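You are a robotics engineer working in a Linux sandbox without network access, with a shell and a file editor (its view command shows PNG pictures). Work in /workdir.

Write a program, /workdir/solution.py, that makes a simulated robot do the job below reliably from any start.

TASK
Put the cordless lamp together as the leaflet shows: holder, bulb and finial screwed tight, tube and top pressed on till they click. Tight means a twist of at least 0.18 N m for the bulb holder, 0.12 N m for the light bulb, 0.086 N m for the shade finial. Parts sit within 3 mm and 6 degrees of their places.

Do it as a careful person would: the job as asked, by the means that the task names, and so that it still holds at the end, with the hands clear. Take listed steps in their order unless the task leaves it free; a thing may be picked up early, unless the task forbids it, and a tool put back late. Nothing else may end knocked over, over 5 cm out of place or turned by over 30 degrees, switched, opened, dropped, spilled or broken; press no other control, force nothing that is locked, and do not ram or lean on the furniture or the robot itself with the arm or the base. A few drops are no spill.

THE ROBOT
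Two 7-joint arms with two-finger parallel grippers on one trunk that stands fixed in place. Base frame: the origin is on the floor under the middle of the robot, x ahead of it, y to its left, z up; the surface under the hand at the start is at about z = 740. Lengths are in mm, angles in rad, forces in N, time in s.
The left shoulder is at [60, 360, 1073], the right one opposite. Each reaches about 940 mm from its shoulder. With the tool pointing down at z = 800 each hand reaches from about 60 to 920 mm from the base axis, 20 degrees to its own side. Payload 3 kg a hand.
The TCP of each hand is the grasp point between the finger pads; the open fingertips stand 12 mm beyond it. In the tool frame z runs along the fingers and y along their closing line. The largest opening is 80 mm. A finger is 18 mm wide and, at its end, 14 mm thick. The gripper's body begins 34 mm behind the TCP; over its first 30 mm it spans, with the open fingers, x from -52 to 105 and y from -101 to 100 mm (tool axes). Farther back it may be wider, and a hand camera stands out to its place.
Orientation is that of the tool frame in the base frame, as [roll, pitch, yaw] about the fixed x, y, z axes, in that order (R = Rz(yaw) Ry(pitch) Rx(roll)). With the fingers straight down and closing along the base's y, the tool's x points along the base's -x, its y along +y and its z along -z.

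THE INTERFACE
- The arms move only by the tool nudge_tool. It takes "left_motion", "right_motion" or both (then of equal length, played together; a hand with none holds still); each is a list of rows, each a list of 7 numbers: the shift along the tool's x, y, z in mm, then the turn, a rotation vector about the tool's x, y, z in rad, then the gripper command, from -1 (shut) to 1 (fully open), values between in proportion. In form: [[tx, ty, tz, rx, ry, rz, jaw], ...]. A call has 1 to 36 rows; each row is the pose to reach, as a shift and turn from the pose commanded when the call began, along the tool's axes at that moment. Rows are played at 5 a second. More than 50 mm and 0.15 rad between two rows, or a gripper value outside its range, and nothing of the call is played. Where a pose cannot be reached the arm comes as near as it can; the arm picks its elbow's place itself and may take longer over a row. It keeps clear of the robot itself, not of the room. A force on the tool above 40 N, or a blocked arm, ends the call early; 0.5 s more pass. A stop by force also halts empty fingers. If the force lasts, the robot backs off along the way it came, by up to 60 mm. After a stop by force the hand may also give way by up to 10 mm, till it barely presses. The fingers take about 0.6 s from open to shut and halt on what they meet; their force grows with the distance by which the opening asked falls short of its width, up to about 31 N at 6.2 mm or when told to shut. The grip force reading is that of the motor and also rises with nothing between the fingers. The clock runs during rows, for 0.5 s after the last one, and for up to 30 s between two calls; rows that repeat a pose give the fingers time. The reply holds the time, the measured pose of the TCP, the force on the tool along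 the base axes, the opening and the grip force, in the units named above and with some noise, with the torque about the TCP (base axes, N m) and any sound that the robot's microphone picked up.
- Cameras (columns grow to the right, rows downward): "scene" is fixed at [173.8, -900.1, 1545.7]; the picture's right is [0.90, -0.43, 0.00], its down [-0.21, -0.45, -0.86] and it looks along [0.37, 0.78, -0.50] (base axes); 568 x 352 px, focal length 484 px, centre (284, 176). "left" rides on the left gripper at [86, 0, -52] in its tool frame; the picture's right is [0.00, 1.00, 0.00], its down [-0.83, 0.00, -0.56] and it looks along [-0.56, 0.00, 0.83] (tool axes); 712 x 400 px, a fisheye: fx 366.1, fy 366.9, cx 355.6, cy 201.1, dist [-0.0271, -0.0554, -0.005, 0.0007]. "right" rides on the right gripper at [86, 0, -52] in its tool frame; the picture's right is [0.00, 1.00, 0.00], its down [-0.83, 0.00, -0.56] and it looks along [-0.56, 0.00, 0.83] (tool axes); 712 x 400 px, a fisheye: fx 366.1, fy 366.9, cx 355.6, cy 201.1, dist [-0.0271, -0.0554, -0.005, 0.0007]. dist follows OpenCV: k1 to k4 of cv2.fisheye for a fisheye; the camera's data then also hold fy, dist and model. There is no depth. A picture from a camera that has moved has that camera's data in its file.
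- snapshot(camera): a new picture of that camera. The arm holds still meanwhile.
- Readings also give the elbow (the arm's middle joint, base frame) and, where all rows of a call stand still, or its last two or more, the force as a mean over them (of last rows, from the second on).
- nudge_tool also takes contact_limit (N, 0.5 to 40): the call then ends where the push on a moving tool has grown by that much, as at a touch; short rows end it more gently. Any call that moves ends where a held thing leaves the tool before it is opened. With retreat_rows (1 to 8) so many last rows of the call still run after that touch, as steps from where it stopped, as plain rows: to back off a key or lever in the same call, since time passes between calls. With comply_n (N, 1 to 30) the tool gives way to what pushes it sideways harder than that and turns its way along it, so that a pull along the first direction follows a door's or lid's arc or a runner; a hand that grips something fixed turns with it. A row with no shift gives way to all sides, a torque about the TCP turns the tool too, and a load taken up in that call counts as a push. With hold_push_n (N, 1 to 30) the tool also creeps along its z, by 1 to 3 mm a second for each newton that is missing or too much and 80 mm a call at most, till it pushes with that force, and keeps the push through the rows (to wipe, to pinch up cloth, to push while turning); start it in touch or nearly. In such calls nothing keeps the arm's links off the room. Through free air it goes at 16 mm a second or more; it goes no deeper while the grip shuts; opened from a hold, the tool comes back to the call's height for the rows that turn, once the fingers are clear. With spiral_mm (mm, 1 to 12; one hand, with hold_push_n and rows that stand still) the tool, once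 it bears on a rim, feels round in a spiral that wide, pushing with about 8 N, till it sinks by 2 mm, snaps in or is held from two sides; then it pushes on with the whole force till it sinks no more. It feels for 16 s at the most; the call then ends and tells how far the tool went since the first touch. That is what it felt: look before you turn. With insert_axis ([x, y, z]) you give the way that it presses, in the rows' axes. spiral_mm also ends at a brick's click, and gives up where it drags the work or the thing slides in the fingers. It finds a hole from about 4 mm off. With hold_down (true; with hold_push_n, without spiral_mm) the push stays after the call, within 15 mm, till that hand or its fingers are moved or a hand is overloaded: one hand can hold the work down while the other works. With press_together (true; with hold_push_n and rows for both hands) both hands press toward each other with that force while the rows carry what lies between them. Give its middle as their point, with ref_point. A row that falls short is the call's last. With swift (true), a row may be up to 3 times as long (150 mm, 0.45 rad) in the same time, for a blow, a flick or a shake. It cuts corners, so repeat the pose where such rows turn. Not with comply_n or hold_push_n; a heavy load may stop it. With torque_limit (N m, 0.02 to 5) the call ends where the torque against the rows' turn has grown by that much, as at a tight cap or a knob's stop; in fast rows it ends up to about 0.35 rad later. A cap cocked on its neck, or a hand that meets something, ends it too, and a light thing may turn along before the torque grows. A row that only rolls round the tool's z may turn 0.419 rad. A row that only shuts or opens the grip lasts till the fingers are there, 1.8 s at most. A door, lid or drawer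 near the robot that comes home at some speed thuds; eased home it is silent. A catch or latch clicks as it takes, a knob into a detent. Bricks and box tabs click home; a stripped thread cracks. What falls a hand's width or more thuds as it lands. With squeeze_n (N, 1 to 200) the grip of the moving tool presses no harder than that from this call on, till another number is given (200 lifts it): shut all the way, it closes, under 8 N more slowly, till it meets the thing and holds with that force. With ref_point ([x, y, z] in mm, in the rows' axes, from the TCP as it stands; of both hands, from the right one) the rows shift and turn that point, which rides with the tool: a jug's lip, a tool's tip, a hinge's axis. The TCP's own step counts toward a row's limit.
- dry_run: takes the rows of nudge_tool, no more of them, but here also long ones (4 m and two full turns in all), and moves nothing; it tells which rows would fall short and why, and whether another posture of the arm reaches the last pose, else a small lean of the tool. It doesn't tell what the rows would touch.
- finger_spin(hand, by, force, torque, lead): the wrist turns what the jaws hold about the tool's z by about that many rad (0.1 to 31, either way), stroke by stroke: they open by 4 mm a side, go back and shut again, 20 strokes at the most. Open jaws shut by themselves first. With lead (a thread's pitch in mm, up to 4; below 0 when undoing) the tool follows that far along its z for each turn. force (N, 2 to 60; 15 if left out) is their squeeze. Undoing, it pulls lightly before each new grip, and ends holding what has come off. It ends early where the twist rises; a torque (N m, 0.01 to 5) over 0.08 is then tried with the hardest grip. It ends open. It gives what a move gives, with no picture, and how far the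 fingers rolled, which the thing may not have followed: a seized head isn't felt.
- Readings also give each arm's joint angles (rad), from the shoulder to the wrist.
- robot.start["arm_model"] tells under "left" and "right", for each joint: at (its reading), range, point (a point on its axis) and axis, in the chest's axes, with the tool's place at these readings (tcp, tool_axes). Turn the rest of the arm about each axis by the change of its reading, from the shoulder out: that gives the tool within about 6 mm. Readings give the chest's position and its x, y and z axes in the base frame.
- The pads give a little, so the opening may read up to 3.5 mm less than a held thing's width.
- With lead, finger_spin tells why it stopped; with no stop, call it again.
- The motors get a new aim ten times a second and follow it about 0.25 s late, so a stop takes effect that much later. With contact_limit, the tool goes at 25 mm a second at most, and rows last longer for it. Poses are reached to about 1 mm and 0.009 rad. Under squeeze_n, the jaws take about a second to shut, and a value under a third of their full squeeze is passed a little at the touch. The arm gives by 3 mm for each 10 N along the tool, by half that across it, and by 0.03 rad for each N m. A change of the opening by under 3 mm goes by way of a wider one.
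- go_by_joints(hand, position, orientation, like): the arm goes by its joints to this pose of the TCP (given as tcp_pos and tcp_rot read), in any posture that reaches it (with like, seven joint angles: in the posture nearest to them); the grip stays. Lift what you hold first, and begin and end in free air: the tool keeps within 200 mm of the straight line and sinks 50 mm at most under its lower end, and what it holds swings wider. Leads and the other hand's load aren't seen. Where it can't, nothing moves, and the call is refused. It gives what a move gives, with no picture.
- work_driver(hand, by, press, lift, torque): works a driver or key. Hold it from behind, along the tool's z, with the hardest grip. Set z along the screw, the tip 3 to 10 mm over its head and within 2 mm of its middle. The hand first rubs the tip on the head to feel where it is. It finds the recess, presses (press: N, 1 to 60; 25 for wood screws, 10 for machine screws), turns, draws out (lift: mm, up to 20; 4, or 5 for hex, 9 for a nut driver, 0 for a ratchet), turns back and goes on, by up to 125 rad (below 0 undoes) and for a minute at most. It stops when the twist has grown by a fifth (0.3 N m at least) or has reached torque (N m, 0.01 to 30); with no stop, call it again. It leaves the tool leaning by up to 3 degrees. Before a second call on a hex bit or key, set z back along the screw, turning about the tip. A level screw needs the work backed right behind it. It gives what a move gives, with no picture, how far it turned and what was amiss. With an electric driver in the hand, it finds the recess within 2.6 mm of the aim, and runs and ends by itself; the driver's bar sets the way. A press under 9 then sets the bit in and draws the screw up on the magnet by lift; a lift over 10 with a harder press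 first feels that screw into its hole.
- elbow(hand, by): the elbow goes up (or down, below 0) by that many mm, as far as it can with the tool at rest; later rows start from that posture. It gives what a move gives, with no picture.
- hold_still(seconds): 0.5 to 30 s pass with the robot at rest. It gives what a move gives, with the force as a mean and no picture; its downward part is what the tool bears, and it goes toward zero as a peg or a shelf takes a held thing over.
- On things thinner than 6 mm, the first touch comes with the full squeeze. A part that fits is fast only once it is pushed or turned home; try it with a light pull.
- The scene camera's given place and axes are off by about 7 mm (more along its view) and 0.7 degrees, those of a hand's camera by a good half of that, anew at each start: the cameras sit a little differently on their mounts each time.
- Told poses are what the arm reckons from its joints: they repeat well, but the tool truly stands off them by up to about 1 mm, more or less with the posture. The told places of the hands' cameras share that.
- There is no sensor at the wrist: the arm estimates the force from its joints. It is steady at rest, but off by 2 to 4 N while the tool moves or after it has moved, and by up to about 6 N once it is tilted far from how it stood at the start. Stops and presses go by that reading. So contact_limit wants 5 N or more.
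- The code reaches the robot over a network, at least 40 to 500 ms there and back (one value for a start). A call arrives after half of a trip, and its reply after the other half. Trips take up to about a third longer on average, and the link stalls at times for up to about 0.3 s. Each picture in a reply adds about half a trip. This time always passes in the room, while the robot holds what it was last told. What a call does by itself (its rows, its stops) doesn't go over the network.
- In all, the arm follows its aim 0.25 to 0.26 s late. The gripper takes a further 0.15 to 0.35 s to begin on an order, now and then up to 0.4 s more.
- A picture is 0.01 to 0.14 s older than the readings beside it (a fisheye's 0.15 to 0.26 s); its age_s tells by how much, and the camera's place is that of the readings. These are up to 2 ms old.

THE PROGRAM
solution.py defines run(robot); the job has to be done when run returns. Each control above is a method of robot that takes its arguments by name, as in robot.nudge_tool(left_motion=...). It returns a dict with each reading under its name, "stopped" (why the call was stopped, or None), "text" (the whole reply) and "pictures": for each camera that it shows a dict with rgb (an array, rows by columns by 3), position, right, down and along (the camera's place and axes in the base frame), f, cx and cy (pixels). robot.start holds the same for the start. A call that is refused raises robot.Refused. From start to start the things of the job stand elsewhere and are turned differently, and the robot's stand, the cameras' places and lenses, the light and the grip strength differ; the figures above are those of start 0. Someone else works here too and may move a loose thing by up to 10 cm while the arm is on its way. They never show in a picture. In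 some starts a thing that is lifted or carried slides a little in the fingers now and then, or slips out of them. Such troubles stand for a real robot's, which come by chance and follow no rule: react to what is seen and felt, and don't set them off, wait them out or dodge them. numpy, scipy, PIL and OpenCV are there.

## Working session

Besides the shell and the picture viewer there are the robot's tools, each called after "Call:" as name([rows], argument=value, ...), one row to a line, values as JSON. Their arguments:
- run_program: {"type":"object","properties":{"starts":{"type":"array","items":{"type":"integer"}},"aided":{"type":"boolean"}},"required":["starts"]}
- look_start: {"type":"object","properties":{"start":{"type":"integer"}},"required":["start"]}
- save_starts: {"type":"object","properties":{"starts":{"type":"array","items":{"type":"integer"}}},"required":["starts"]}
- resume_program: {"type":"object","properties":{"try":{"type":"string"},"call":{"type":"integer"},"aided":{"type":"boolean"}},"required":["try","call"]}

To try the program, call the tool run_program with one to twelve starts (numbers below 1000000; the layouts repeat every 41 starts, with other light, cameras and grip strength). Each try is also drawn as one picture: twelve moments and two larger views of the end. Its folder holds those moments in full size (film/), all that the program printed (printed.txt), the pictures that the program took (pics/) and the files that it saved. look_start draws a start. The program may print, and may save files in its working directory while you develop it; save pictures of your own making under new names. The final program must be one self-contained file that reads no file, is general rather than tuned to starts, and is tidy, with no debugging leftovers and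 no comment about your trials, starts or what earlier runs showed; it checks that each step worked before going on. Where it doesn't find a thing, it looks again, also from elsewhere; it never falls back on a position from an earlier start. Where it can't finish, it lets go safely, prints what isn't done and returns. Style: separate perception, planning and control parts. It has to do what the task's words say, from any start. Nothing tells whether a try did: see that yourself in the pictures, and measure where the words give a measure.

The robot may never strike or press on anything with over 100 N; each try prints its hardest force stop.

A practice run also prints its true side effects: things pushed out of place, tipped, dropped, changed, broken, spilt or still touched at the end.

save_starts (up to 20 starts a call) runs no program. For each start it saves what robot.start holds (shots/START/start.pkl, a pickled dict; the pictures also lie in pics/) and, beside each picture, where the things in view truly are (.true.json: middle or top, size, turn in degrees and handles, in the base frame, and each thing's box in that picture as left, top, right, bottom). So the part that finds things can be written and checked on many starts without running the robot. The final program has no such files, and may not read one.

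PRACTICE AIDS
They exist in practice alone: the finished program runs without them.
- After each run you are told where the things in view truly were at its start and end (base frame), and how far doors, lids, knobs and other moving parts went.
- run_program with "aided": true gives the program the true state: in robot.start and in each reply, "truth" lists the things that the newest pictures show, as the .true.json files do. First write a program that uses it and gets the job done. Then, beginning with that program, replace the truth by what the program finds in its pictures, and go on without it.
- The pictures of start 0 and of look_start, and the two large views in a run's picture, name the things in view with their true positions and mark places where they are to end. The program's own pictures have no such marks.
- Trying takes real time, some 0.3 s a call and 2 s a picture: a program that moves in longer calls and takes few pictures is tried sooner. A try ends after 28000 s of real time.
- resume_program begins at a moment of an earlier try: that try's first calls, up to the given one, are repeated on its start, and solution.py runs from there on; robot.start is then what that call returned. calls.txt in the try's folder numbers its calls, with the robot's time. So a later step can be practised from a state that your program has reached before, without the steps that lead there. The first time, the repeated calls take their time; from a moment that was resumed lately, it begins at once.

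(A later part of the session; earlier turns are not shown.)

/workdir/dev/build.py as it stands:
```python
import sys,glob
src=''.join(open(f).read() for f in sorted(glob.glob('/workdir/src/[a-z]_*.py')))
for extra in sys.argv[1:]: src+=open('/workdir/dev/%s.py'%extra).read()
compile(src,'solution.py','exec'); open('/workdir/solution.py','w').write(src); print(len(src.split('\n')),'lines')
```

View /workdir/view/leaf.png

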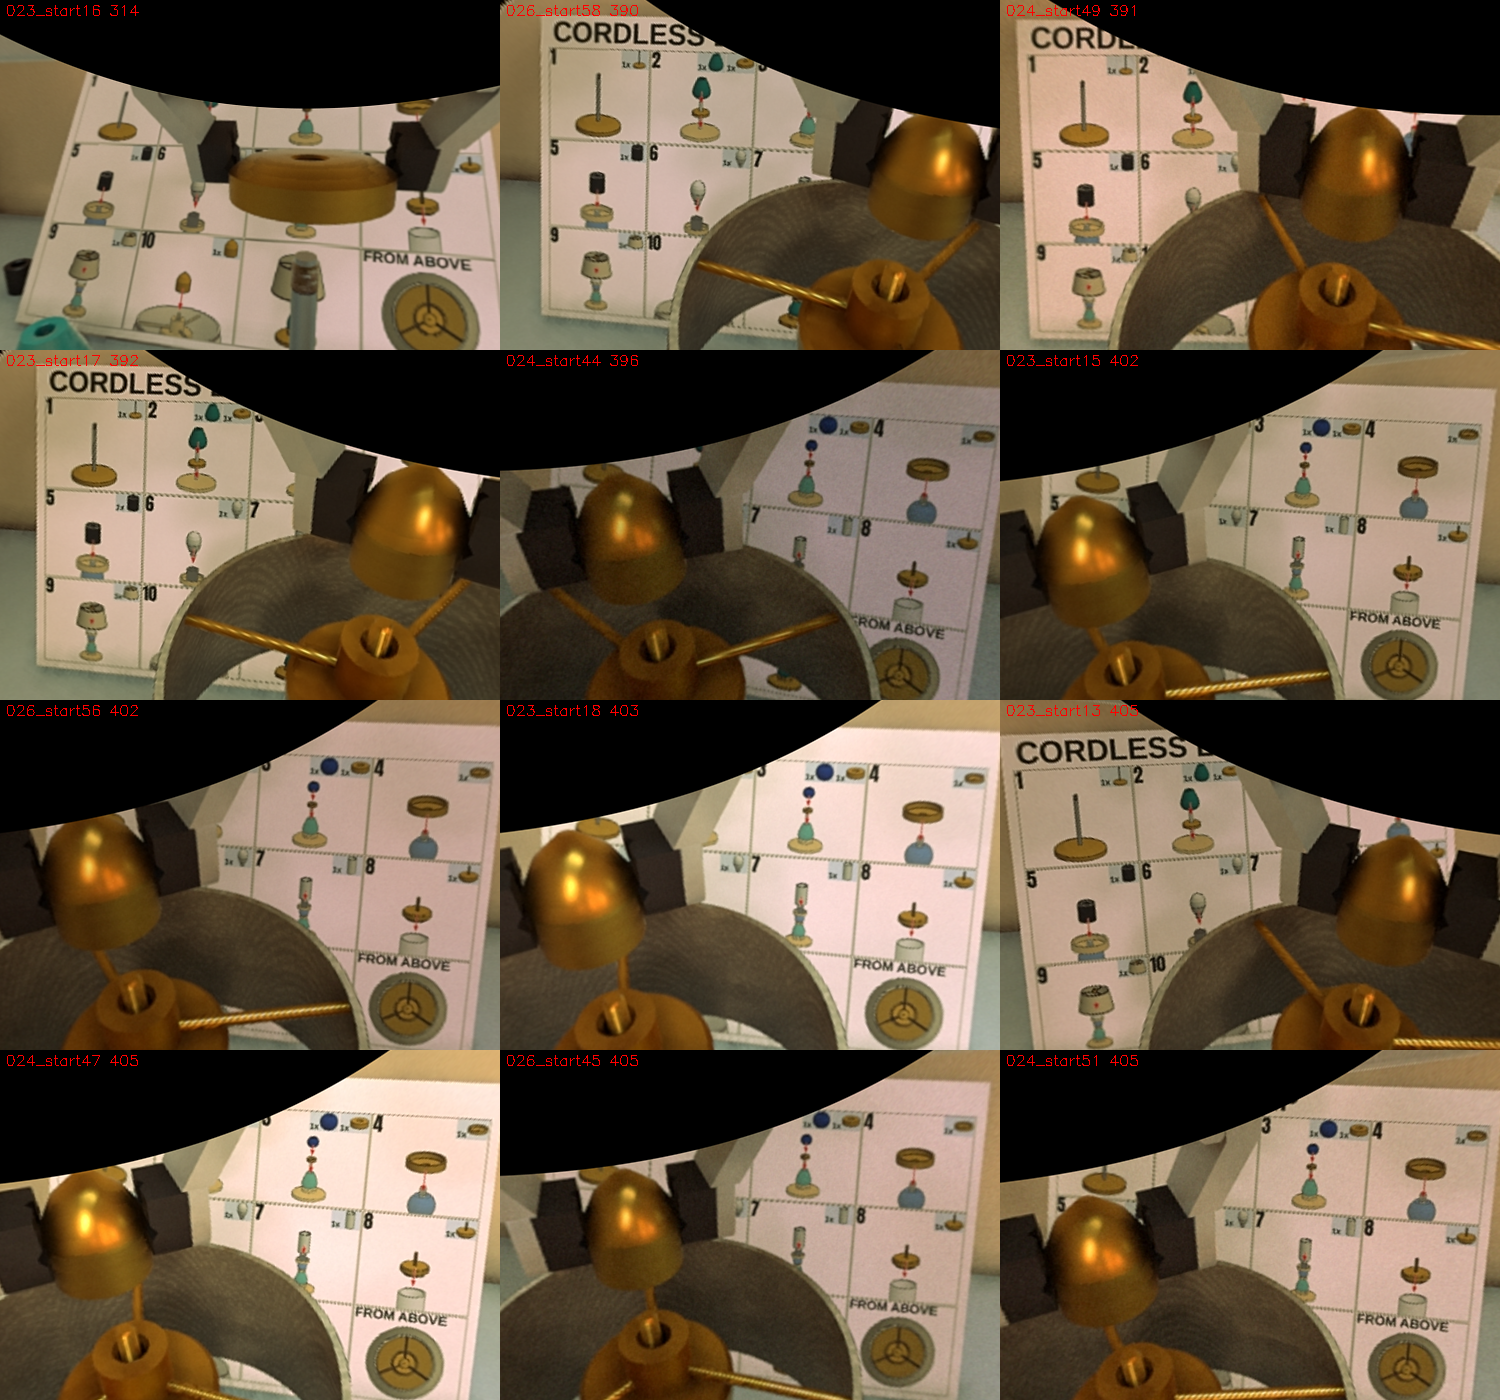

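```bash
cd /workdir; (cd dev && timeout 500 python3 sim.py 0 6 2>&1 | tail -8); python3 dev/build.py hooks
```

```text
0 [778. 150.] worst 5 shifts 3 14s [vase] tube l c3.0 y-5 t0 ->[480. 160.] y-25 t0 | top r c4.6 y115 t0 ->[ 480. -160.] y25 t0 | shade r c5.1 y11 t-16 ->[ 480. -200.] y-39 t-16
1 [778. -50.] worst 3 shifts 1 11s holder l c3.0 y-8 t0 ->[560. 100.] y-27 t0
2 [728. 100.] worst 13 shifts 3 18s [vase] tube r c3.1 y56 t0 ->[ 500. -160.] y24 t0 | [dish] top r c12.9 y175 t29 ->[460. -20.] y40 t29 gap7(lamp,7) | finial r c7.6 y-7 t-23 ->[480.  20.] y-47 t-23 gap8(clutter,7)
3 [678.   0.] worst 2 shifts 0 13s 
4 [678. -50.] worst 5 shifts 1 16s top r c5.5 y-42 t16 ->[ 480. -300.] y8 t16
5 [728. 100.] worst 4 shifts 2 16s [top] shade r c3.0 y15 t0 ->[ 480. -220.] y18 t0 | top r c4.2 y-35 t0 ->[480.  80.] y76 t0
1865 lines
```

Call:
run_program(starts=[57,82,83,84,85,86,87,88,89,90,91,92], aided=true)

```text
start 57: the program ran to its end; ended at 1058 s after 442 calls; force stops 0; side effects: none; picture: runs/027_start57/film.png
truly, at the start (base frame, mm): seat disc middle [507.0, -4.0, 747.0], turned -82.0 degrees; pear vase middle [727.0, 168.0, 769.0], turned 90.0 degrees; spacer ring middle [666.0, 250.0, 745.0], turned 19.0 degrees; round bead middle [558.0, 112.0, 757.0], turned 26.0 degrees; gallery dish middle [743.0, 388.0, 747.0], turned 126.0 degrees; lamp shade middle [806.0, -291.0, 794.0], turned -100.0 degrees; bulb holder middle [839.0, 312.0, 756.0], turned 31.0 degrees; light bulb middle [456.0, -113.0, 770.0], turned 63.0 degrees; opal tube middle [642.0, -313.0, 785.0], turned -4.0 degrees; studded top middle [592.0, -409.0, 762.0], turned -132.0 degrees; shade finial middle [686.0, -150.0, 754.0], turned 110.0 degrees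; lamp foot middle [678.0, 0.0, 816.0], turned -90.0 degrees; espresso cup middle [660.0, -500.0, 768.0], turned -90.0 degrees; leaflet middle [881.0, 54.0, 873.0], turned -90.0 degrees
truly, at the end (base frame, mm): seat disc middle [678.0, -1.0, 768.0], turned -76.0 degrees; pear vase middle [679.0, 0.0, 804.0], turned 60.0 degrees; spacer ring middle [678.0, 0.0, 838.0], turned -1.0 degrees; round bead middle [677.0, 0.0, 861.0], turned 21.0 degrees; gallery dish middle [678.0, 0.0, 885.0], turned 93.0 degrees; lamp shade middle [679.0, 0.0, 946.0], turned -79.0 degrees; bulb holder middle [678.0, 0.0, 898.0], turned 15.0 degrees; light bulb middle [678.0, 0.0, 932.0], turned 104.0 degrees; opal tube middle [678.0, 0.0, 927.0], turned 21.0 degrees; studded top middle [678.0, 0.0, 987.0], turned -97.0 degrees; shade finial middle [678.0, 0.0, 1014.0], turned 34.0 degrees; espresso spoon middle [557.0, -587.0, 755.0], turned -90.0 degrees; espresso spoon middle [593.0, -587.0, 755.0], turned -90.0 degrees; espresso cup middle [660.0, -500.0, 768.0], turned -90.0 degrees; espresso cup middle [660.0, -606.0, 768.0], turned -90.0 degrees
The lamp is together.

start 82: the program ran to its end; ended at 1100 s after 430 calls; force stops 0; side effects: none; picture: runs/027_start82/film.png
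truly, at the start (base frame, mm): seat disc middle [826.0, 554.0, 747.0], turned 2.0 degrees; pear vase middle [881.0, 281.0, 769.0], turned -6.0 degrees; spacer ring middle [567.0, 293.0, 745.0], turned -135.0 degrees; round bead middle [572.0, 374.0, 757.0], turned -81.0 degrees; gallery dish middle [785.0, 387.0, 747.0], turned -75.0 degrees; lamp shade middle [874.0, -197.0, 794.0], turned 177.0 degrees; bulb holder middle [642.0, 273.0, 756.0], turned 41.0 degrees; light bulb middle [624.0, 101.0, 770.0], turned 5.0 degrees; opal tube middle [787.0, 290.0, 785.0], turned 117.0 degrees; studded top middle [760.0, -33.0, 762.0], turned 162.0 degrees; shade finial middle [540.0, -30.0, 754.0], turned -128.0 degrees; lamp foot middle [778.0, 150.0, 816.0], turned -90.0 degrees
truly, at the end (base frame, mm): seat disc middle [778.0, 149.0, 768.0], turned -29.0 degrees; pear vase middle [777.0, 149.0, 804.0], turned -18.0 degrees; spacer ring middle [777.0, 149.0, 838.0], turned -115.0 degrees; round bead middle [777.0, 149.0, 861.0], turned -85.0 degrees; lamp shade middle [778.0, 150.0, 946.0], turned -173.0 degrees; opal tube middle [777.0, 149.0, 927.0], turned 106.0 degrees; studded top middle [777.0, 149.0, 987.0], turned 107.0 degrees; shade finial middle [777.0, 149.0, 1014.0], turned -134.0 degrees; espresso spoon middle [657.0, -437.0, 755.0], turned -90.0 degrees
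The lamp is together.

start 83: the program ran to its end; ended at 933 s after 375 calls; force stops 0; side effects: none; picture: runs/027_start83/film.png
truly, at the start (base frame, mm): seat disc middle [810.0, 86.0, 747.0], turned 111.0 degrees; pear vase middle [706.0, 149.0, 769.0], turned -6.0 degrees; spacer ring middle [865.0, 278.0, 745.0], turned -87.0 degrees; round bead middle [650.0, -62.0, 757.0], turned 141.0 degrees; gallery dish middle [561.0, -48.0, 747.0], turned 105.0 degrees; lamp shade middle [870.0, -356.0, 794.0], turned -70.0 degrees; bulb holder middle [684.0, 261.0, 756.0], turned 152.0 degrees; light bulb middle [572.0, -185.0, 770.0], turned -95.0 degrees; opal tube middle [838.0, -178.0, 785.0], turned 16.0 degrees; studded top middle [696.0, -321.0, 762.0], turned 52.0 degrees; shade finial middle [590.0, -422.0, 754.0], turned -145.0 degrees
truly, at the end (base frame, mm): seat disc middle [751.0, -86.0, 768.0], turned 60.0 degrees; pear vase middle [752.0, -86.0, 804.0], turned -76.0 degrees; spacer ring middle [751.0, -86.0, 838.0], turned -123.0 degrees; lamp shade middle [752.0, -86.0, 946.0], turned -47.0 degrees; bulb holder middle [751.0, -85.0, 898.0], turned 85.0 degrees; opal tube middle [751.0, -86.0, 927.0], turned 39.0 degrees; studded top middle [751.0, -86.0, 987.0], turned 70.0 degrees; shade finial middle [751.0, -86.0, 1014.0], turned -137.0 degrees
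The lamp is together.

start 84: the program ran to its end; ended at 1272 s after 524 calls; force stops 0; side effects: none; picture: runs/027_start84/film.png
truly, at the start (base frame, mm): seat disc middle [627.0, 353.0, 747.0], turned -85.0 degrees; pear vase middle [789.0, 347.0, 769.0], turned 48.0 degrees; spacer ring middle [675.0, 435.0, 745.0], turned -113.0 degrees; round bead middle [722.0, 516.0, 757.0], turned -32.0 degrees; gallery dish middle [643.0, 220.0, 747.0], turned -146.0 degrees; lamp shade middle [723.0, -234.0, 794.0], turned -98.0 degrees; bulb holder middle [514.0, 411.0, 756.0], turned -6.0 degrees; light bulb middle [615.0, -67.0, 770.0], turned 111.0 degrees; opal tube middle [736.0, -19.0, 785.0], turned 99.0 degrees; studded top middle [835.0, 14.0, 762.0], turned -97.0 degrees; shade finial middle [582.0, 42.0, 754.0], turned 59.0 degrees; lamp foot middle [728.0, 100.0, 816.0], turned -90.0 degrees
truly, at the end (base frame, mm): seat disc middle [728.0, 100.0, 768.0], turned -130.0 degrees; pear vase middle [727.0, 100.0, 804.0], turned 27.0 degrees; spacer ring middle [729.0, 100.0, 838.0], turned 167.0 degrees; round bead middle [728.0, 99.0, 861.0], turned -66.0 degrees; lamp shade middle [727.0, 100.0, 946.0], turned -74.0 degrees; opal tube middle [727.0, 100.0, 927.0], turned 80.0 degrees; studded top middle [727.0, 100.0, 987.0], turned 12.0 degrees; shade finial middle [727.0, 100.0, 1014.0], turned 23.0 degrees; espresso spoon middle [607.0, -487.0, 755.0], turned -90.0 degrees; espresso spoon middle [643.0, -487.0, 755.0], turned -90.0 degrees
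The lamp is together.

start 85: the program ran to its end; ended at 1006 s after 359 calls; force stops 0; side effects: none; picture: runs/027_start85/film.png
truly, at the start (base frame, mm): seat disc middle [465.0, 275.0, 747.0], turned 16.0 degrees; pear vase middle [637.0, 320.0, 769.0], turned -27.0 degrees; spacer ring middle [778.0, 178.0, 745.0], turned 70.0 degrees; round bead middle [740.0, 300.0, 757.0], turned 121.0 degrees; gallery dish middle [650.0, 196.0, 747.0], turned 178.0 degrees; lamp shade middle [750.0, -327.0, 794.0], turned -167.0 degrees; bulb holder middle [547.0, 8.0, 756.0], turned 79.0 degrees; light bulb middle [583.0, -241.0, 770.0], turned -2.0 degrees; opal tube middle [480.0, 58.0, 785.0], turned 35.0 degrees; studded top middle [441.0, -355.0, 762.0], turned 10.0 degrees; shade finial middle [720.0, -181.0, 754.0], turned -123.0 degrees; lamp foot middle [678.0, 0.0, 816.0], turned -90.0 degrees; leaflet middle [924.0, 19.0, 873.0], turned -91.0 degrees
truly, at the end (base frame, mm): seat disc middle [679.0, 0.0, 768.0], turned -2.0 degrees; pear vase middle [678.0, 1.0, 804.0], turned -54.0 degrees; spacer ring middle [678.0, 0.0, 838.0], turned 40.0 degrees; round bead middle [678.0, 1.0, 861.0], turned 95.0 degrees; gallery dish middle [679.0, 0.0, 885.0], turned 162.0 degrees; lamp shade middle [679.0, -1.0, 946.0], turned -140.0 degrees; light bulb middle [678.0, 0.0, 932.0], turned -148.0 degrees; opal tube middle [679.0, 0.0, 927.0], turned 41.0 degrees; studded top middle [679.0, 0.0, 987.0], turned 39.0 degrees; shade finial middle [679.0, 0.0, 1014.0], turned 178.0 degrees; espresso spoon middle [557.0, -587.0, 755.0], turned -90.0 degrees; espresso spoon middle [593.0, -587.0, 755.0], turned -90.0 degrees; espresso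 cup middle [660.0, -500.0, 768.0], turned -90.0 degrees; espresso cup middle [660.0, -606.0, 768.0], turned -90.0 degrees
The lamp is together.

start 86: the program ran to its end; ended at 922 s after 394 calls; force stops 0; side effects: none; picture: runs/027_start86/film.png
truly, at the start (base frame, mm): seat disc middle [755.0, 177.0, 747.0], turned 7.0 degrees; pear vase middle [603.0, 91.0, 769.0], turned 14.0 degrees; spacer ring middle [480.0, 145.0, 745.0], turned -149.0 degrees; round bead middle [734.0, -167.0, 757.0], turned -53.0 degrees; gallery dish middle [714.0, 277.0, 747.0], turned -47.0 degrees; lamp shade middle [738.0, -325.0, 794.0], turned -90.0 degrees; bulb holder middle [609.0, 191.0, 756.0], turned -153.0 degrees; light bulb middle [713.0, 95.0, 770.0], turned -160.0 degrees; opal tube middle [456.0, -8.0, 785.0], turned -111.0 degrees; studded top middle [651.0, -175.0, 762.0], turned -10.0 degrees; shade finial middle [616.0, -352.0, 754.0], turned 107.0 degrees; lamp foot middle [678.0, -50.0, 816.0], turned -90.0 degrees; leaflet middle [937.0, -50.0, 873.0], turned -90.0 degrees; espresso cup middle [660.0, -550.0, 768.0], turned -90.0 degrees
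truly, at the end (base frame, mm): seat disc middle [678.0, -50.0, 768.0], turned -176.0 degrees; pear vase middle [678.0, -51.0, 804.0], turned 9.0 degrees; spacer ring middle [678.0, -51.0, 838.0], turned -171.0 degrees; round bead middle [678.0, -51.0, 861.0], turned 44.0 degrees; gallery dish middle [678.0, -50.0, 885.0], turned -71.0 degrees; lamp shade middle [679.0, -49.0, 946.0], turned -67.0 degrees; light bulb middle [678.0, -50.0, 932.0], turned 58.0 degrees; opal tube middle [678.0, -50.0, 927.0], turned -100.0 degrees; studded top middle [678.0, -50.0, 987.0], turned 59.0 degrees; shade finial middle [678.0, -50.0, 1014.0], turned 120.0 degrees; espresso spoon middle [557.0, -637.0, 755.0], turned -90.0 degrees; espresso spoon middle [593.0, -637.0, 755.0], turned -90.0 degrees; espresso cup middle [660.0, -550.0, 768.0], turned -90.0 degrees
The lamp is together.

start 87: the program ran to its end; ended at 928 s after 367 calls; force stops 0; side effects: none; picture: runs/027_start87/film.png
truly, at the start (base frame, mm): seat disc middle [630.0, 221.0, 747.0], turned 140.0 degrees; pear vase middle [628.0, 388.0, 769.0], turned -13.0 degrees; spacer ring middle [681.0, 454.0, 745.0], turned 86.0 degrees; round bead middle [798.0, 318.0, 757.0], turned 89.0 degrees; gallery dish middle [524.0, 482.0, 747.0], turned 48.0 degrees; lamp shade middle [713.0, -181.0, 794.0], turned -82.0 degrees; bulb holder middle [845.0, 396.0, 756.0], turned 49.0 degrees; light bulb middle [544.0, 148.0, 770.0], turned 6.0 degrees; opal tube middle [456.0, -136.0, 785.0], turned -120.0 degrees; studded top middle [760.0, -34.0, 762.0], turned 6.0 degrees; shade finial middle [484.0, -49.0, 754.0], turned 122.0 degrees; lamp foot middle [728.0, 100.0, 816.0],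 turned -90.0 degrees; espresso cup middle [710.0, -400.0, 768.0], turned -90.0 degrees
truly, at the end (base frame, mm): seat disc middle [728.0, 100.0, 768.0], turned 119.0 degrees; pear vase middle [729.0, 100.0, 804.0], turned -38.0 degrees; spacer ring middle [728.0, 100.0, 838.0], turned 50.0 degrees; round bead middle [728.0, 99.0, 861.0], turned 40.0 degrees; gallery dish middle [728.0, 100.0, 885.0], turned 12.0 degrees; lamp shade middle [727.0, 100.0, 946.0], turned -47.0 degrees; opal tube middle [728.0, 100.0, 927.0], turned -90.0 degrees; studded top middle [728.0, 100.0, 987.0], turned 144.0 degrees; shade finial middle [728.0, 100.0, 1014.0], turned 115.0 degrees; espresso spoon middle [607.0, -487.0, 755.0], turned -90.0 degrees; espresso spoon middle [643.0, -487.0, 755.0], turned -90.0 degrees
The lamp is together.

start 88: the program ran to its end; ended at 940 s after 352 calls; force stops 0; side effects: none; picture: runs/027_start88/film.png
truly, at the start (base frame, mm): seat disc middle [695.0, 210.0, 747.0], turned 36.0 degrees; pear vase middle [793.0, 353.0, 769.0], turned -86.0 degrees; spacer ring middle [518.0, 424.0, 745.0], turned -83.0 degrees; round bead middle [710.0, 501.0, 757.0], turned 121.0 degrees; gallery dish middle [494.0, -36.0, 747.0], turned 20.0 degrees; lamp shade middle [738.0, -225.0, 794.0], turned -90.0 degrees; bulb holder middle [527.0, 257.0, 756.0], turned 99.0 degrees; light bulb middle [546.0, -143.0, 770.0], turned 97.0 degrees; opal tube middle [568.0, -362.0, 785.0], turned 73.0 degrees; studded top middle [535.0, -215.0, 762.0], turned 77.0 degrees; shade finial middle [721.0, -104.0, 754.0], turned -15.0 degrees; lamp foot middle [678.0, 50.0, 816.0], turned -90.0 degrees; espresso cup middle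 [660.0, -450.0, 768.0], turned -90.0 degrees; sugar pot lid middle [743.0, -482.0, 753.0], turned -90.0 degrees; espresso spoon middle [593.0, -537.0, 755.0], turned -90.0 degrees; espresso cup middle [660.0, -556.0, 768.0], turned -90.0 degrees
truly, at the end (base frame, mm): seat disc middle [678.0, 51.0, 768.0], turned 22.0 degrees; pear vase middle [678.0, 51.0, 804.0], turned -108.0 degrees; spacer ring middle [677.0, 50.0, 838.0], turned -118.0 degrees; round bead middle [678.0, 50.0, 861.0], turned 96.0 degrees; gallery dish middle [678.0, 50.0, 885.0], turned 19.0 degrees; lamp shade middle [677.0, 51.0, 946.0], turned -69.0 degrees; bulb holder middle [678.0, 50.0, 898.0], turned 65.0 degrees; light bulb middle [678.0, 50.0, 932.0], turned -122.0 degrees; opal tube middle [678.0, 50.0, 927.0], turned 46.0 degrees; studded top middle [678.0, 50.0, 987.0], turned 78.0 degrees; shade finial middle [678.0, 50.0, 1014.0], turned -90.0 degrees; espresso spoon middle [557.0, -537.0, 755.0], turned -90.0 degrees; espresso spoon middle [593.0, -537.0, 755.0], turned -90.0 degrees; espresso cup middle [660.0, -450.0, 768.0], turned -90.0 degrees; espresso cup middle [660.0, -556.0, 768.0], turned -90.0 degrees
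The lamp is together.

start 89: the program ran to its end; ended at 963 s after 389 calls; force stops 0; side effects: none; picture: runs/027_start89/film.png
truly, at the start (base frame, mm): seat disc middle [740.0, 397.0, 747.0], turned -154.0 degrees; pear vase middle [591.0, 127.0, 769.0], turned 162.0 degrees; spacer ring middle [785.0, 149.0, 745.0], turned 76.0 degrees; round bead middle [609.0, 238.0, 757.0], turned -127.0 degrees; gallery dish middle [505.0, -65.0, 747.0], turned 64.0 degrees; lamp shade middle [677.0, -248.0, 794.0], turned -88.0 degrees; bulb holder middle [497.0, 343.0, 756.0], turned -144.0 degrees; light bulb middle [443.0, -234.0, 770.0], turned -72.0 degrees; opal tube middle [676.0, -386.0, 785.0], turned -154.0 degrees; studded top middle [493.0, -156.0, 762.0], turned 166.0 degrees; shade finial middle [758.0, -108.0, 754.0], turned 1.0 degrees; lamp foot middle [678.0, 0.0, 816.0], turned -90.0 degrees; leaflet middle [923.0, 54.0, 873.0], turned -88.0 degrees; espresso cup middle [660.0, -500.0, 768.0], turned -90.0 degrees
truly, at the end (base frame, mm): seat disc middle [678.0, -1.0, 768.0], turned 173.0 degrees; pear vase middle [677.0, 0.0, 804.0], turned 150.0 degrees; spacer ring middle [678.0, -1.0, 838.0], turned 43.0 degrees; round bead middle [678.0, 0.0, 861.0], turned -145.0 degrees; gallery dish middle [677.0, 0.0, 885.0], turned 92.0 degrees; lamp shade middle [678.0, 1.0, 946.0], turned -61.0 degrees; bulb holder middle [678.0, 0.0, 898.0], turned 170.0 degrees; light bulb middle [678.0, 0.0, 932.0], turned 168.0 degrees; opal tube middle [677.0, 0.0, 927.0], turned 164.0 degrees; studded top middle [677.0, 0.0, 987.0], turned 171.0 degrees; shade finial middle [677.0, 0.0, 1014.0], turned -63.0 degrees; espresso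 spoon middle [557.0, -587.0, 755.0], turned -90.0 degrees; espresso spoon middle [593.0, -587.0, 755.0], turned -90.0 degrees; espresso cup middle [660.0, -500.0, 768.0], turned -90.0 degrees; espresso cup middle [660.0, -606.0, 768.0], turned -90.0 degrees
The lamp is together.

start 90: the program ran to its end; ended at 1059 s after 384 calls; force stops 0; side effects: none; picture: runs/027_start90/film.png
truly, at the start (base frame, mm): seat disc middle [431.0, 178.0, 747.0], turned 103.0 degrees; pear vase middle [650.0, 585.0, 769.0], turned 161.0 degrees; spacer ring middle [751.0, 386.0, 745.0], turned 128.0 degrees; round bead middle [649.0, 22.0, 757.0], turned -89.0 degrees; gallery dish middle [614.0, 296.0, 747.0], turned -131.0 degrees; lamp shade middle [824.0, -205.0, 794.0], turned 19.0 degrees; bulb holder middle [598.0, 421.0, 756.0], turned -85.0 degrees; light bulb middle [600.0, -81.0, 770.0], turned 157.0 degrees; opal tube middle [560.0, 148.0, 785.0], turned 162.0 degrees; studded top middle [448.0, -50.0, 762.0], turned -169.0 degrees; shade finial middle [470.0, 57.0, 754.0], turned 112.0 degrees; lamp foot middle [678.0, 150.0, 816.0], turned -90.0 degrees; leaflet middle [915.0, 172.0, 873.0], turned -93.0 degrees; espresso cup middle [660.0, -350.0, 768.0], turned -90.0 degrees
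truly, at the end (base frame, mm): seat disc middle [679.0, 150.0, 768.0], turned 108.0 degrees; pear vase middle [678.0, 151.0, 804.0], turned 119.0 degrees; spacer ring middle [679.0, 150.0, 838.0], turned 104.0 degrees; round bead middle [678.0, 151.0, 861.0], turned -156.0 degrees; gallery dish middle [678.0, 150.0, 885.0], turned -132.0 degrees; lamp shade middle [678.0, 151.0, 946.0], turned 51.0 degrees; opal tube middle [678.0, 150.0, 927.0], turned 149.0 degrees; studded top middle [678.0, 150.0, 987.0], turned -120.0 degrees; shade finial middle [678.0, 150.0, 1014.0], turned 93.0 degrees; espresso spoon middle [557.0, -437.0, 755.0], turned -90.0 degrees; espresso spoon middle [593.0, -437.0, 755.0], turned -90.0 degrees; espresso cup middle [660.0, -456.0, 768.0], turned -90.0 degrees; espresso cup middle [660.0, -350.0, 768.0], turned -90.0 degrees
The lamp is together.

start 91: the program ran to its end; ended at 954 s after 386 calls; force stops 0; side effects: none; picture: runs/027_start91/film.png
truly, at the start (base frame, mm): seat disc middle [577.0, -14.0, 747.0], turned -56.0 degrees; pear vase middle [682.0, 285.0, 769.0], turned 89.0 degrees; spacer ring middle [651.0, 133.0, 745.0], turned 156.0 degrees; round bead middle [613.0, -107.0, 757.0], turned -25.0 degrees; gallery dish middle [778.0, 108.0, 747.0], turned 100.0 degrees; lamp shade middle [829.0, -394.0, 794.0], turned -83.0 degrees; bulb holder middle [761.0, 378.0, 756.0], turned 115.0 degrees; light bulb middle [518.0, -156.0, 770.0], turned -103.0 degrees; opal tube middle [840.0, -12.0, 785.0], turned 112.0 degrees; studded top middle [616.0, -262.0, 762.0], turned -159.0 degrees; shade finial middle [689.0, -345.0, 754.0], turned 7.0 degrees; lamp foot middle [728.0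, -50.0, 816.0], turned -90.0 degrees
truly, at the end (base frame, mm): seat disc middle [728.0, -50.0, 768.0], turned -96.0 degrees; pear vase middle [728.0, -50.0, 804.0], turned 48.0 degrees; spacer ring middle [728.0, -51.0, 838.0], turned 133.0 degrees; round bead middle [727.0, -50.0, 861.0], turned 57.0 degrees; gallery dish middle [728.0, -50.0, 885.0], turned 86.0 degrees; lamp shade middle [728.0, -50.0, 946.0], turned -55.0 degrees; bulb holder middle [728.0, -51.0, 898.0], turned 58.0 degrees; light bulb middle [728.0, -51.0, 931.0], turned 71.0 degrees; opal tube middle [728.0, -50.0, 927.0], turned 22.0 degrees; studded top middle [728.0, -50.0, 987.0], turned 140.0 degrees; shade finial middle [728.0, -50.0, 1014.0], turned 19.0 degrees; espresso spoon middle [607.0, -637.0, 755.0], turned -90.0 degrees; espresso spoon middle [643.0, -637.0, 755.0], turned -90.0 degrees
The lamp is together.

start 92: the program ran to its end; ended at 1004 s after 391 calls; force stops 0; side effects: none; picture: runs/027_start92/film.png
truly, at the start (base frame, mm): seat disc middle [790.0, 444.0, 747.0], turned 149.0 degrees; pear vase middle [675.0, 352.0, 769.0], turned 122.0 degrees; spacer ring middle [707.0, 232.0, 745.0], turned -92.0 degrees; round bead middle [563.0, 46.0, 757.0], turned -149.0 degrees; gallery dish middle [538.0, 244.0, 747.0], turned 79.0 degrees; lamp shade middle [716.0, -259.0, 794.0], turned 165.0 degrees; bulb holder middle [704.0, 154.0, 756.0], turned 82.0 degrees; light bulb middle [664.0, -110.0, 770.0], turned 80.0 degrees; opal tube middle [442.0, 140.0, 785.0], turned -65.0 degrees; studded top middle [540.0, -372.0, 762.0], turned 110.0 degrees; shade finial middle [773.0, -97.0, 754.0], turned 145.0 degrees; lamp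 foot middle [678.0, 50.0, 816.0], turned -90.0 degrees; espresso cup middle [660.0, -450.0, 768.0], turned -90.0 degrees; leaflet middle [937.0, 50.0, 873.0], turned -90.0 degrees; sugar pot lid middle [743.0, -482.0, 753.0], turned -90.0 degrees
truly, at the end (base frame, mm): seat disc middle [678.0, 49.0, 768.0], turned 131.0 degrees; pear vase middle [679.0, 50.0, 804.0], turned 96.0 degrees; spacer ring middle [679.0, 50.0, 838.0], turned -94.0 degrees; round bead middle [679.0, 50.0, 861.0], turned -126.0 degrees; lamp shade middle [677.0, 50.0, 946.0], turned -165.0 degrees; opal tube middle [678.0, 50.0, 927.0], turned -62.0 degrees; studded top middle [678.0, 50.0, 987.0], turned 138.0 degrees; shade finial middle [678.0, 50.0, 1014.0], turned 169.0 degrees; espresso spoon middle [557.0, -537.0, 755.0], turned -90.0 degrees; espresso spoon middle [593.0, -537.0, 755.0], turned -90.0 degrees; espresso cup middle [660.0, -450.0, 768.0], turned -90.0 degrees; espresso cup middle [660.0, -556.0, 768.0], turned -90.0 degrees
The lamp is together.
```

```bash
cd /workdir; python3 dev/brief.py 027; grep -h "finger_spin" runs/027_start85/out.txt | cut -c1-420
```

```text
== 027_start57
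    disc(r c0.3) vase(l c0.0) ring(l c0.0) bead(l c0.0) dish(l c0.0) holder(l c5.5 t-16 shift) holder(l c0.0) bulb(l c0.0) [search#208]
   !! #227 ! install Setback the light bulb was not where it had been
    bulb(l c12.4 t48 shift) bulb(l c0.0) [search#257]
   !! #269 ! install Setback the light bulb was not where it had been
    bulb(l c12.3 t48 shift) bulb(l c0.1) tube(r c0.0) top(r c0.0) shade(r c0.0) finial(r c2.8) | end 1057.5 s elbow y 378 j3 0.63 swings 20
== 027_start82
    disc(l c0.7 t-8) tube(l c3.0 shift) vase(l c1.9 t-16) ring(l c0.5) bead(l c0.0) dish(l c0.0) holder(l c0.0) bulb(l c0.2) tube(l c0.0) top(r c4.5 shift) top(l c0.0) shade(r c5.1 t-16 shift) [search#337]
   !! #343 ! install Slipped the lamp shade has slipped out
    shade(r c4.4 t-8 shift) shade(l c0.0) finial(l c0.1) | end 1100.3 s elbow y 419 j3 0.56 swings 23
== 027_start83
    foot(r c3.5 shift) disc(l c2.1 t-16) vase(l c1.8 t-16) ring(l c1.9 t-16) bead(r c0.7) dish(r c0.0) holder(l c3.0 shift) holder(r c0.0) [spiral#232] bulb(r c0.0) tube(r c1.9) top(r c0.0) shade(r c1.0 t-8) finial(r c0.0) | end 932.8 s elbow y 377 j3 0.29 swings 12
== 027_start84
    disc(l c0.0) vase(l c0.0) ring(l c0.2) bead(l c0.0) tube(r c3.1 shift) top(r c12.8 t30 shift) dish(l c0.0) [search#194]
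   !! #200 ! install Slipped the gallery dish has slipped out
    dish(l c0.0) holder(l c0.1) bulb(l c2.7) tube(l c0.0) top(l c0.0)
   !! #336 ! install Setback the studded top has slid in the fingers
    top(l c0.0) [search#350]
   !! #371 ! install Slipped the studded top has slipped out
    top(r c24.6 t52 shift) [search#391] top(l c0.0) shade(r c1.5 t-16) finial(r c9.8 t-23 shift) finial(l c0.0) | end 1272.3 s elbow y 393 j3 0.64 swings 25
== 027_start85
    disc(l c0.4) vase(l c0.0) ring(l c0.4) bead(l c0.0) dish(l c0.0) holder(r c2.3) bulb(r c0.1) tube(l c0.0) top(r c0.7) shade(r c0.0) finial(r c0.6) | end 1005.8 s elbow y 375 j3 0.4 swings 19
== 027_start86
    disc(l c0.8) [search#48]
   !! #54 ! install Setback the seat disc was not where it had been
    disc(l c4.1 t23) vase(l c0.1) ring(l c0.3) bead(r c2.9 t16) dish(l c0.0) holder(l c0.0) [spiral#210] bulb(l c0.1) tube(l c0.0) top(r c5.7 t16 shift) top(r c0.4) [spiral#323] shade(r c0.0) finial(r c0.0) | end 922.5 s elbow y 371 j3 0.62 swings 19
== 027_start87
    disc(l c0.2) vase(l c0.0) ring(l c0.0) bead(l c0.3) dish(l c0.1) holder(l c1.0) bulb(l c0.0) tube(l c0.0) shade(r c3.0 shift) top(r c4.0 shift) top(l c0.0) shade(l c0.0) finial(l c0.0) | end 928.1 s elbow y 405 j3 0.59 swings 17
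== 027_start88
    disc(l c0.0) vase(l c0.0) ring(l c0.2) bead(l c0.1) dish(l c0.4) holder(l c0.1) [spiral#176] bulb(r c0.2) tube(r c0.0) [search#238]
   !! #244 ! install Setback the opal tube was not where it had been
    tube(r c0.2) top(r c0.1) shade(r c0.0) finial(r c3.1) | end 940.3 s elbow y 392 j3 0.67 swings 16
== 027_start89
    disc(l c0.0) vase(r c0.0) ring(l c0.5) bead(l c0.0) finial(r c7.2 t16 shift) dish(l c0.4) holder(l c0.2) bulb(l c0.1) tube(r c0.7) top(r c0.5) [spiral#310] shade(r c0.0) [search#324]
   !! #330 ! install Setback the lamp shade was not where it had been
    shade(r c0.0) finial(r c0.1) | end 962.8 s elbow y 372 j3 0.67 swings 22
== 027_start90
    disc(l c0.4) vase(l c0.0) ring(l c0.0) bead(l c2.2 t8) dish(l c0.2) holder(l c0.0) bulb(l c0.0) tube(l c0.0) top(l c0.2) [spiral#265]
   !! #276 ! install Setback the studded top did not go on
    top(l c0.0) shade(r c1.5 t-16) finial(l c0.0) | end 1058.4 s elbow y 420 j3 0.63 swings 15
== 027_start91
    disc(r c0.3) vase(l c0.5) ring(r c0.4) bead(l c1.4 t-8) tube(r c7.3 t-23 shift) dish(l c0.6 t-8) [spiral#199] holder(l c0.6) bulb(r c0.0) tube(r c0.0) top(r c0.7) shade(r c0.1) finial(r c0.0) | end 954.0 s elbow y 378 j3 0.5 swings 20
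== 027_start92
    disc(l c0.0) vase(l c0.0) ring(l c0.4) bead(r c0.6) dish(l c0.1) holder(l c0.6) bulb(l c0.3) tube(l c0.0) top(r c0.2) [search#275]
   !! #281 ! install Setback the studded top was not where it had been
    top(r c0.4) finial(r c5.6 t8 shift) shade(r c0.0) finial(l c0.0) | end 1003.4 s elbow y 378 j3 0.68 swings 22
 403.9 #191          . r finger_spin {'by': 12.566370614359172, 'force': 20, 'torque': 0.22499999999999998, 'lead': 1.3} [678.3  -0.8 910.4] F [0.4, -0.4, 1.1] w 42.2 0.0 j0.49,0.68,0.05 e-233  ['fingers rolled: 12.566', 'strokes: 6']
 440.9 #192          . r finger_spin {'by': 12.566370614359172, 'force': 20, 'torque': 0.22499999999999998, 'lead': 1.3} [678.5  -0.5 908.4] F [0.8, 1.0, 0.6] w 42.8 0.0 j0.35,0.70,0.23 e-252 STOP:the twist at the wrist rose to the torque asked for ['fingers rolled: 6.475', 'strokes: 5', 'stopped: the twist at the wrist rose to the torque asked for']
 453.5 #193          . r finger_spin {'by': 1.0, 'force': 20, 'torque': 0.288, 'lead': 1.3} [678.6  -0.3 908.5] F [1.4, 0.4, 1.1] w 41.8 0.2 j0.37,0.69,0.20 e-249 STOP:the twist at the wrist rose to the torque asked for ['fingers rolled: 0.035', 'strokes: 2', 'stopped: the twist at the wrist rose to the torque asked for']
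 547.3 #218          . r finger_spin {'by': 12.566370614359172, 'force': 20, 'torque': 0.15, 'lead': 2.8} [678.2  -0.7 946.1] F [1.5, 0.5, 0.5] w 51.7 0.0 j0.39,0.65,0.17 e-250  ['fingers rolled: 12.566', 'strokes: 6']
 574.2 #219          . r finger_spin {'by': 12.566370614359172, 'force': 20, 'torque': 0.15, 'lead': 2.8} [678.7  -0.5 945.2] F [0.5, 0.3, 0.2] w 52.0 0.1 j0.24,0.68,0.37 e-268 STOP:the twist at the wrist rose to the torque asked for ['fingers rolled: 2.88', 'strokes: 4', 'stopped: the twist at the wrist rose to the torque asked for']
 587.6 #220          . r finger_spin {'by': 1.0, 'force': 20, 'torque': 0.192, 'lead': 2.8} [678.7  -0.5 945.3] F [0.5, 0.3, 1.9] w 51.0 0.1 j0.26,0.68,0.35 e-268 STOP:the twist at the wrist rose to the torque asked for ['fingers rolled: 0.035', 'strokes: 2', 'stopped: the twist at the wrist rose to the torque asked for']
 860.9 #343          . r finger_spin {'by': 12.566370614359172, 'force': 20, 'torque': 0.10749999999999998, 'lead': 1.0} [ 678.3   -0.5 1021.9] F [0.6, 1.0, 1.8] w 35.7 0.0 j0.44,0.57,0.11 e-249  ['fingers rolled: 12.566', 'strokes: 6']
 910.7 #344          . r finger_spin {'by': 12.566370614359172, 'force': 20, 'torque': 0.10749999999999998, 'lead': 1.0} [ 678.9   -0.2 1020.1] F [0.9, 1.0, 0.8] w 35.7 0.2 j0.40,0.58,0.17 e-253  ['fingers rolled: 12.566', 'strokes: 6']
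 960.8 #345          . r finger_spin {'by': 12.566370614359172, 'force': 20, 'torque': 0.10749999999999998, 'lead': 1.0} [ 679.3   -0.2 1017.8] F [1.1, 0.2, 1.2] w 36.0 0.0 j0.38,0.58,0.18 e-256  ['fingers rolled: 12.566', 'strokes: 6']
 973.0 #346          . r finger_spin {'by': 12.566370614359172, 'force': 20, 'torque': 0.10749999999999998, 'lead': 1.0} [ 679.4   -0.1 1017.9] F [1.4, 0.5, 0.8] w 35.7 0.0 j0.41,0.58,0.15 e-253 STOP:the twist at the wrist rose to the torque asked for ['fingers rolled: 0.035', 'strokes: 2', 'stopped: the twist at the wrist rose to the torque asked for']
 985.1 #347          . r finger_spin {'by': 1.0, 'force': 20, 'torque': 0.1376, 'lead': 1.0} [ 679.8   -0.1 1018.1] F [0.2, 0.9, 0.6] w 36.0 0.1 j0.42,0.58,0.14 e-251 STOP:the twist at the wrist rose to the torque asked for ['fingers rolled: 0.035', 'strokes: 2', 'stopped: the twist at the wrist rose to the torque asked for']
```

```bash
cd /workdir; cat dev/seg.sh; dev/seg.sh 027_start90 250 272 230; dev/seg.sh 027_start86 316 328 230;  dev/seg.sh 027_start89 303 314 230
```

```text
#!/bin/bash
# seg.sh run from to [width]
awk -v a=$2 -v b=$3 '{n=substr($2,2)+0; if(n>=a&&n<=b) print}' /workdir/runs/$1/out.txt | sed 's/   */  /g; s/right hand out of reach, approached as far as the arm can/REACH/; s/left hand out of reach, approached as far as the arm can/REACH/; s/ (1 is at the shoulder)//; s/stopped in row//; s/the force on the tool//' | cut -c1-${4:-200}
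 620.7 #250  = sighted  -> <[447.5 -50.7 740. ] lean 0 head 0> TRUTH [448.0, -50.0] z[740.0, 784.0] tilt0
 622.6 #251  . l 3  [447.4 -50.2 813.7] F [0.5, 2.0, -0.5] w 79.9 0.1 j0.77,0.47,0.04 e204  
 622.6 #251  > sighted left studded top <[447.5 -50.7 740. ] lean 0 head 0> 5
 622.6 #252  = sighted  -> <[447.2 -50.4 740. ] lean 0 head 0> TRUTH [448.0, -50.0] z[740.0, 784.0] tilt0
 624.9 #253  . l 2  [447.5 -50.1 803.1] F [0.7, 1.2, -0.7] w 74.8 0.1 j0.78,0.50,0.04 e201  
 627.7 #254  . l 9 {'contact_limit': 8.0} [447.2 -50.8 754.9] F [0.8, 1.3, 0.6] w 74.8 0.0 j0.78,0.62,0.03 e183  
 629.6 #255  . l 1  [447.1 -50.7 755. ] F [0.3, 1.2, 0.4] w 50.6 41.4 j0.78,0.62,0.03 e182  
 629.6 #256  = depth_in_hand studded top [ 0.3  0.  15. ] [ 0.  0. -1.] -> 0.28 TRUTH [448.0, -51.0] z[740.0, 784.0] tilt0
 629.6 #256  = take  -> 0.28 
 629.6 #256  > mount left -0.33 0.28
 629.6 #256  = find_lamp 8 [2] [678.  150.1] -> [678.  150.1] TRUTH [678.0, 150.0] z[740.0, 892.0] tilt0
 634.1 #257  . l 15  [ 678.1  150.5 1008.6] F [0.5, -0.2, -0.3] w 50.6 41.7 j0.51,0.38,-0.21 e281  
 634.1 #258  = depth_in_hand studded top [ 0.3  0.  15. ] [ 0.  0. -1.] -> -1.54 TRUTH [679.0, 151.0] z[994.0, 1038.0] tilt0
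 634.1 #258  > insert left [678.  150.1] -0.33
 636.3 #259  . l 4 {'contact_limit': 8.0} [677.9 150.7 992.1] F [-1.4, 1.2, 0.4] w 50.6 41.8 j0.50,0.39,-0.20 e280  
 637.5 #260  . l 2  [677.8 150.6 992.3] F [-1.6, 1.2, 0.4] w 50.6 42.1 j0.51,0.39,-0.20 e280  
 638.8 #261  . l 2  [677.8 149.6 992.1] F [-1.1, 0.5, -0.1] w 50.6 42.3 j0.50,0.40,-0.20 e278  
 640.0 #262  . l 2  [677.8 149.7 992.2] F [-0.8, 0.7, -0.1] w 50.6 41.7 j0.50,0.40,-0.20 e278  
 643.1 #263  . l 11 {'contact_limit': 6.0} [677.9 150.2 981.7] F [-1.3, 2.2, 0.3] w 50.6 42.1 j0.51,0.41,-0.20 e277 STOP: 11 (left hand):  changed by as muc 
 644.8 #264  . l 4 {'contact_limit': 6.0} [678.  150.4 981.8] F [-1.9, 1.4, 0.9] w 50.6 41.8 j0.50,0.41,-0.20 e277 STOP: 4 (left hand):  changed by as much 
 662.0 #265  . l 6 {'hold_push_n': 8, 'spiral_mm': 4} [678.2 150.2 981.4] F [0.6, 2.8, 7.8] w 50.6 41.9 j0.49,0.41,-0.19 e279  ['the left tool went since the first touch: [0.1, -0.2, -0.1]']
 663.0 #266  . l 1  [677.4 150.1 981.7] F [1.6, 1.3, -0.7] w 50.6 41.8 j0.49,0.40,-0.18 e280  
 666.4 #267  . l 13 {'contact_limit': 5.0} [677.5 150.  987.1] F [1.3, 1.2, -1.3] w 50.6 41.8 j0.49,0.40,-0.18 e280  
 668.4 #268  . l 6 {'contact_limit': 6.0} [677.4 150.1 981.4] F [0.1, 0.4, 0.0] w 50.6 42.0 j0.49,0.40,-0.18 e280  
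 668.4 #268  ! insert Setback the studded top did not go on
 668.4 #268  ! mount Setback the studded top did not go on
 668.4 #268  > put_aside left
 668.4 #269  .dry every row is in reach
 668.4 #269  > set_down left [ 480. -120.] -0.85 0.00
 672.6 #270  . l 15  [ 479.6 -120.3  794.8] F [0.8, 2.1, -1.2] w 50.2 39.6 j0.81,0.67,0.04 e167  
 674.8 #271  . l 7 {'contact_limit': 8.0} [ 480.5 -120.3  763.2] F [-0.3, 2.7, 0.0] w 50.2 40.1 j0.82,0.74,0.04 e158  
 676.5 #272  . l 13 {'contact_limit': 5.0} [ 480.4 -120.3  760.5] F [-0.2, 2.0, -0.1] w 50.2 39.8 j0.82,0.75,0.04 e157 STOP: 4 (left hand):  changed by as much 
 633.4 #316  = depth_in_hand studded top [-0.2  0.  14.8] [ 0.  0. -1.] -> 0.62 TRUTH [678.0, -50.0] z[993.0, 1038.0] tilt0
 633.4 #316  > insert right [677.7 -50.5] 0.46
 634.8 #317  . r 3 {'contact_limit': 8.0} [678.1 -50.4 993.6] F [-2.5, 1.3, 1.1] w 50.5 20.8 j0.25,0.52,0.27 e-284  
 635.8 #318  . r 2  [678.1 -50.4 993.4] F [-0.9, 1.1, 0.4] w 50.5 20.4 j0.25,0.52,0.27 e-283  
 636.7 #319  . r 2  [678.1 -50.4 993.4] F [-0.9, 1.5, 0.4] w 50.5 21.3 j0.25,0.52,0.27 e-283  
 637.7 #320  . r 2  [678.1 -50.4 993.4] F [-1.0, 1.5, 0.0] w 50.5 20.9 j0.25,0.52,0.27 e-283  
 640.3 #321  . r 11 {'contact_limit': 6.0} [677.7 -50.4 983.5] F [-1.6, 2.8, 1.7] w 50.5 21.2 j0.25,0.53,0.27 e-283 STOP: 10 (right hand):  changed by as mu 
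 641.7 #322  . r 5 {'contact_limit': 6.0} [677.6 -50.5 983.7] F [-0.7, 1.4, 1.4] w 50.5 20.9 j0.24,0.53,0.27 e-283 STOP: 5 (right hand):  changed by as muc 
 658.9 #323  . r 6 {'hold_push_n': 8, 'spiral_mm': 4} [676.5 -47.8 981.1] F [-0.7, -5.4, 9.2] w 50.5 21.1 j0.26,0.54,0.26 e-281  ['the right tool went since the first touch: [-1.2, 2.5, -1.9]']
 659.6 #324  . r 1  [675.5 -47.6 981.7] F [0.1, -2.3, 1.2] w 50.5 20.3 j0.26,0.53,0.26 e-281  
 659.6 #324  > fasten right studded top
 661.4 #325  . r 6 {'hold_push_n': 14} [676.9 -48.3 981. ] F [1.7, -6.0, 14.1] w 50.5 20.0 j0.26,0.53,0.26 e-282  
 662.2 #326  . r 1  [675.4 -47.3 981.5] F [1.4, -1.7, 2.0] w 50.5 21.1 j0.26,0.53,0.26 e-281  
 663.9 #327  . r 6 {'hold_push_n': 22} [677.5 -49.5 980. ] F [0.4, -7.8, 20.2] w 50.5 21.1 j0.26,0.53,0.26 e-281  ['heard: snap']
 664.7 #328  . r 1  [676.4 -48.  980.3] F [1.5, -4.3, 4.6] w 50.5 20.8 j0.26,0.53,0.26 e-281  
 658.3 #303  = depth_in_hand studded top [ 0.3  0.  15.2] [ 0.  0. -1.] -> 0.47 TRUTH [493.0, -156.0] z[740.0, 784.0] tilt0
 658.3 #303  = take  -> 0.47 
 658.3 #303  > mount right 0.53 0.47
 658.3 #303  = find_lamp 8 [2] [677.1  0.4] -> [677.1  0.4] TRUTH [678.0, 0.0] z[740.0, 892.0] tilt0
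 662.2 #304  . r 14  [ 677.2  0.6 1008.4] F [-1.0, -1.7, 0.2] w 50.7 31.1 j0.47,0.58,0.07 e-244  
 662.2 #305  = depth_in_hand studded top [ 0.3  0.  15.2] [ 0.  0. -1.] -> 0.62 TRUTH [677.0, 1.0] z[993.0, 1038.0] tilt0
 662.2 #305  > insert right [677.1  0.4] 0.53
 663.9 #306  . r 3 {'contact_limit': 8.0} [677.2  0.5 994.8] F [-0.3, -1.2, -0.2] w 50.7 30.8 j0.47,0.59,0.07 e-244  
 665.0 #307  . r 2  [677.1  0.6 994.5] F [-0.9, -1.8, 0.4] w 50.7 30.5 j0.48,0.59,0.07 e-243  
 667.8 #308  . r 11 {'contact_limit': 6.0} [677.3  0.8 984.4] F [-0.3, -0.9, 0.2] w 50.7 30.9 j0.47,0.60,0.07 e-242 STOP: 11 (right hand):  changed by as mu 
 669.4 #309  . r 5 {'contact_limit': 6.0} [677.3  0.7 984.5] F [-1.4, -0.3, 1.1] w 50.7 30.9 j0.47,0.59,0.07 e-242 STOP: 5 (right hand):  changed by as muc 
 671.9 #310  . r 6 {'hold_push_n': 8, 'spiral_mm': 4} [677.3  0.2 980.2] F [-0.7, -1.2, 1.8] w 50.7 30.8 j0.47,0.60,0.07 e-243 STOP: 6 (right hand): it sank and bears again, or is held fro ['the right tool went since the first tou
 671.9 #310  > fasten right studded top
 673.2 #311  . r 1  [677.3  0.2 980.2] F [-0.9, -1.6, 0.2] w 74.7 0.0 j0.47,0.60,0.07 e-243  
 674.9 #312  . r 5  [ 677.  0.  1045.9] F [-1.6, -1.9, -0.1] w 74.7 0.0 j0.47,0.55,0.08 e-248  
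 676.2 #313  . r 1  [ 676.9  0.  1045.8] F [-1.0, -0.2, 1.4] w 79.7 0.0 j0.47,0.55,0.08 e-248  
 676.2 #313  > height_of right studded top
 676.2 #313  > inspect_lamp right
 678.9 #314  . r 10  [ 617.8  23.3 1053.3] F [-0.8, -2.2, -0.2] w 79.7 0.1 j0.62,0.41,-0.02 e-244  
```

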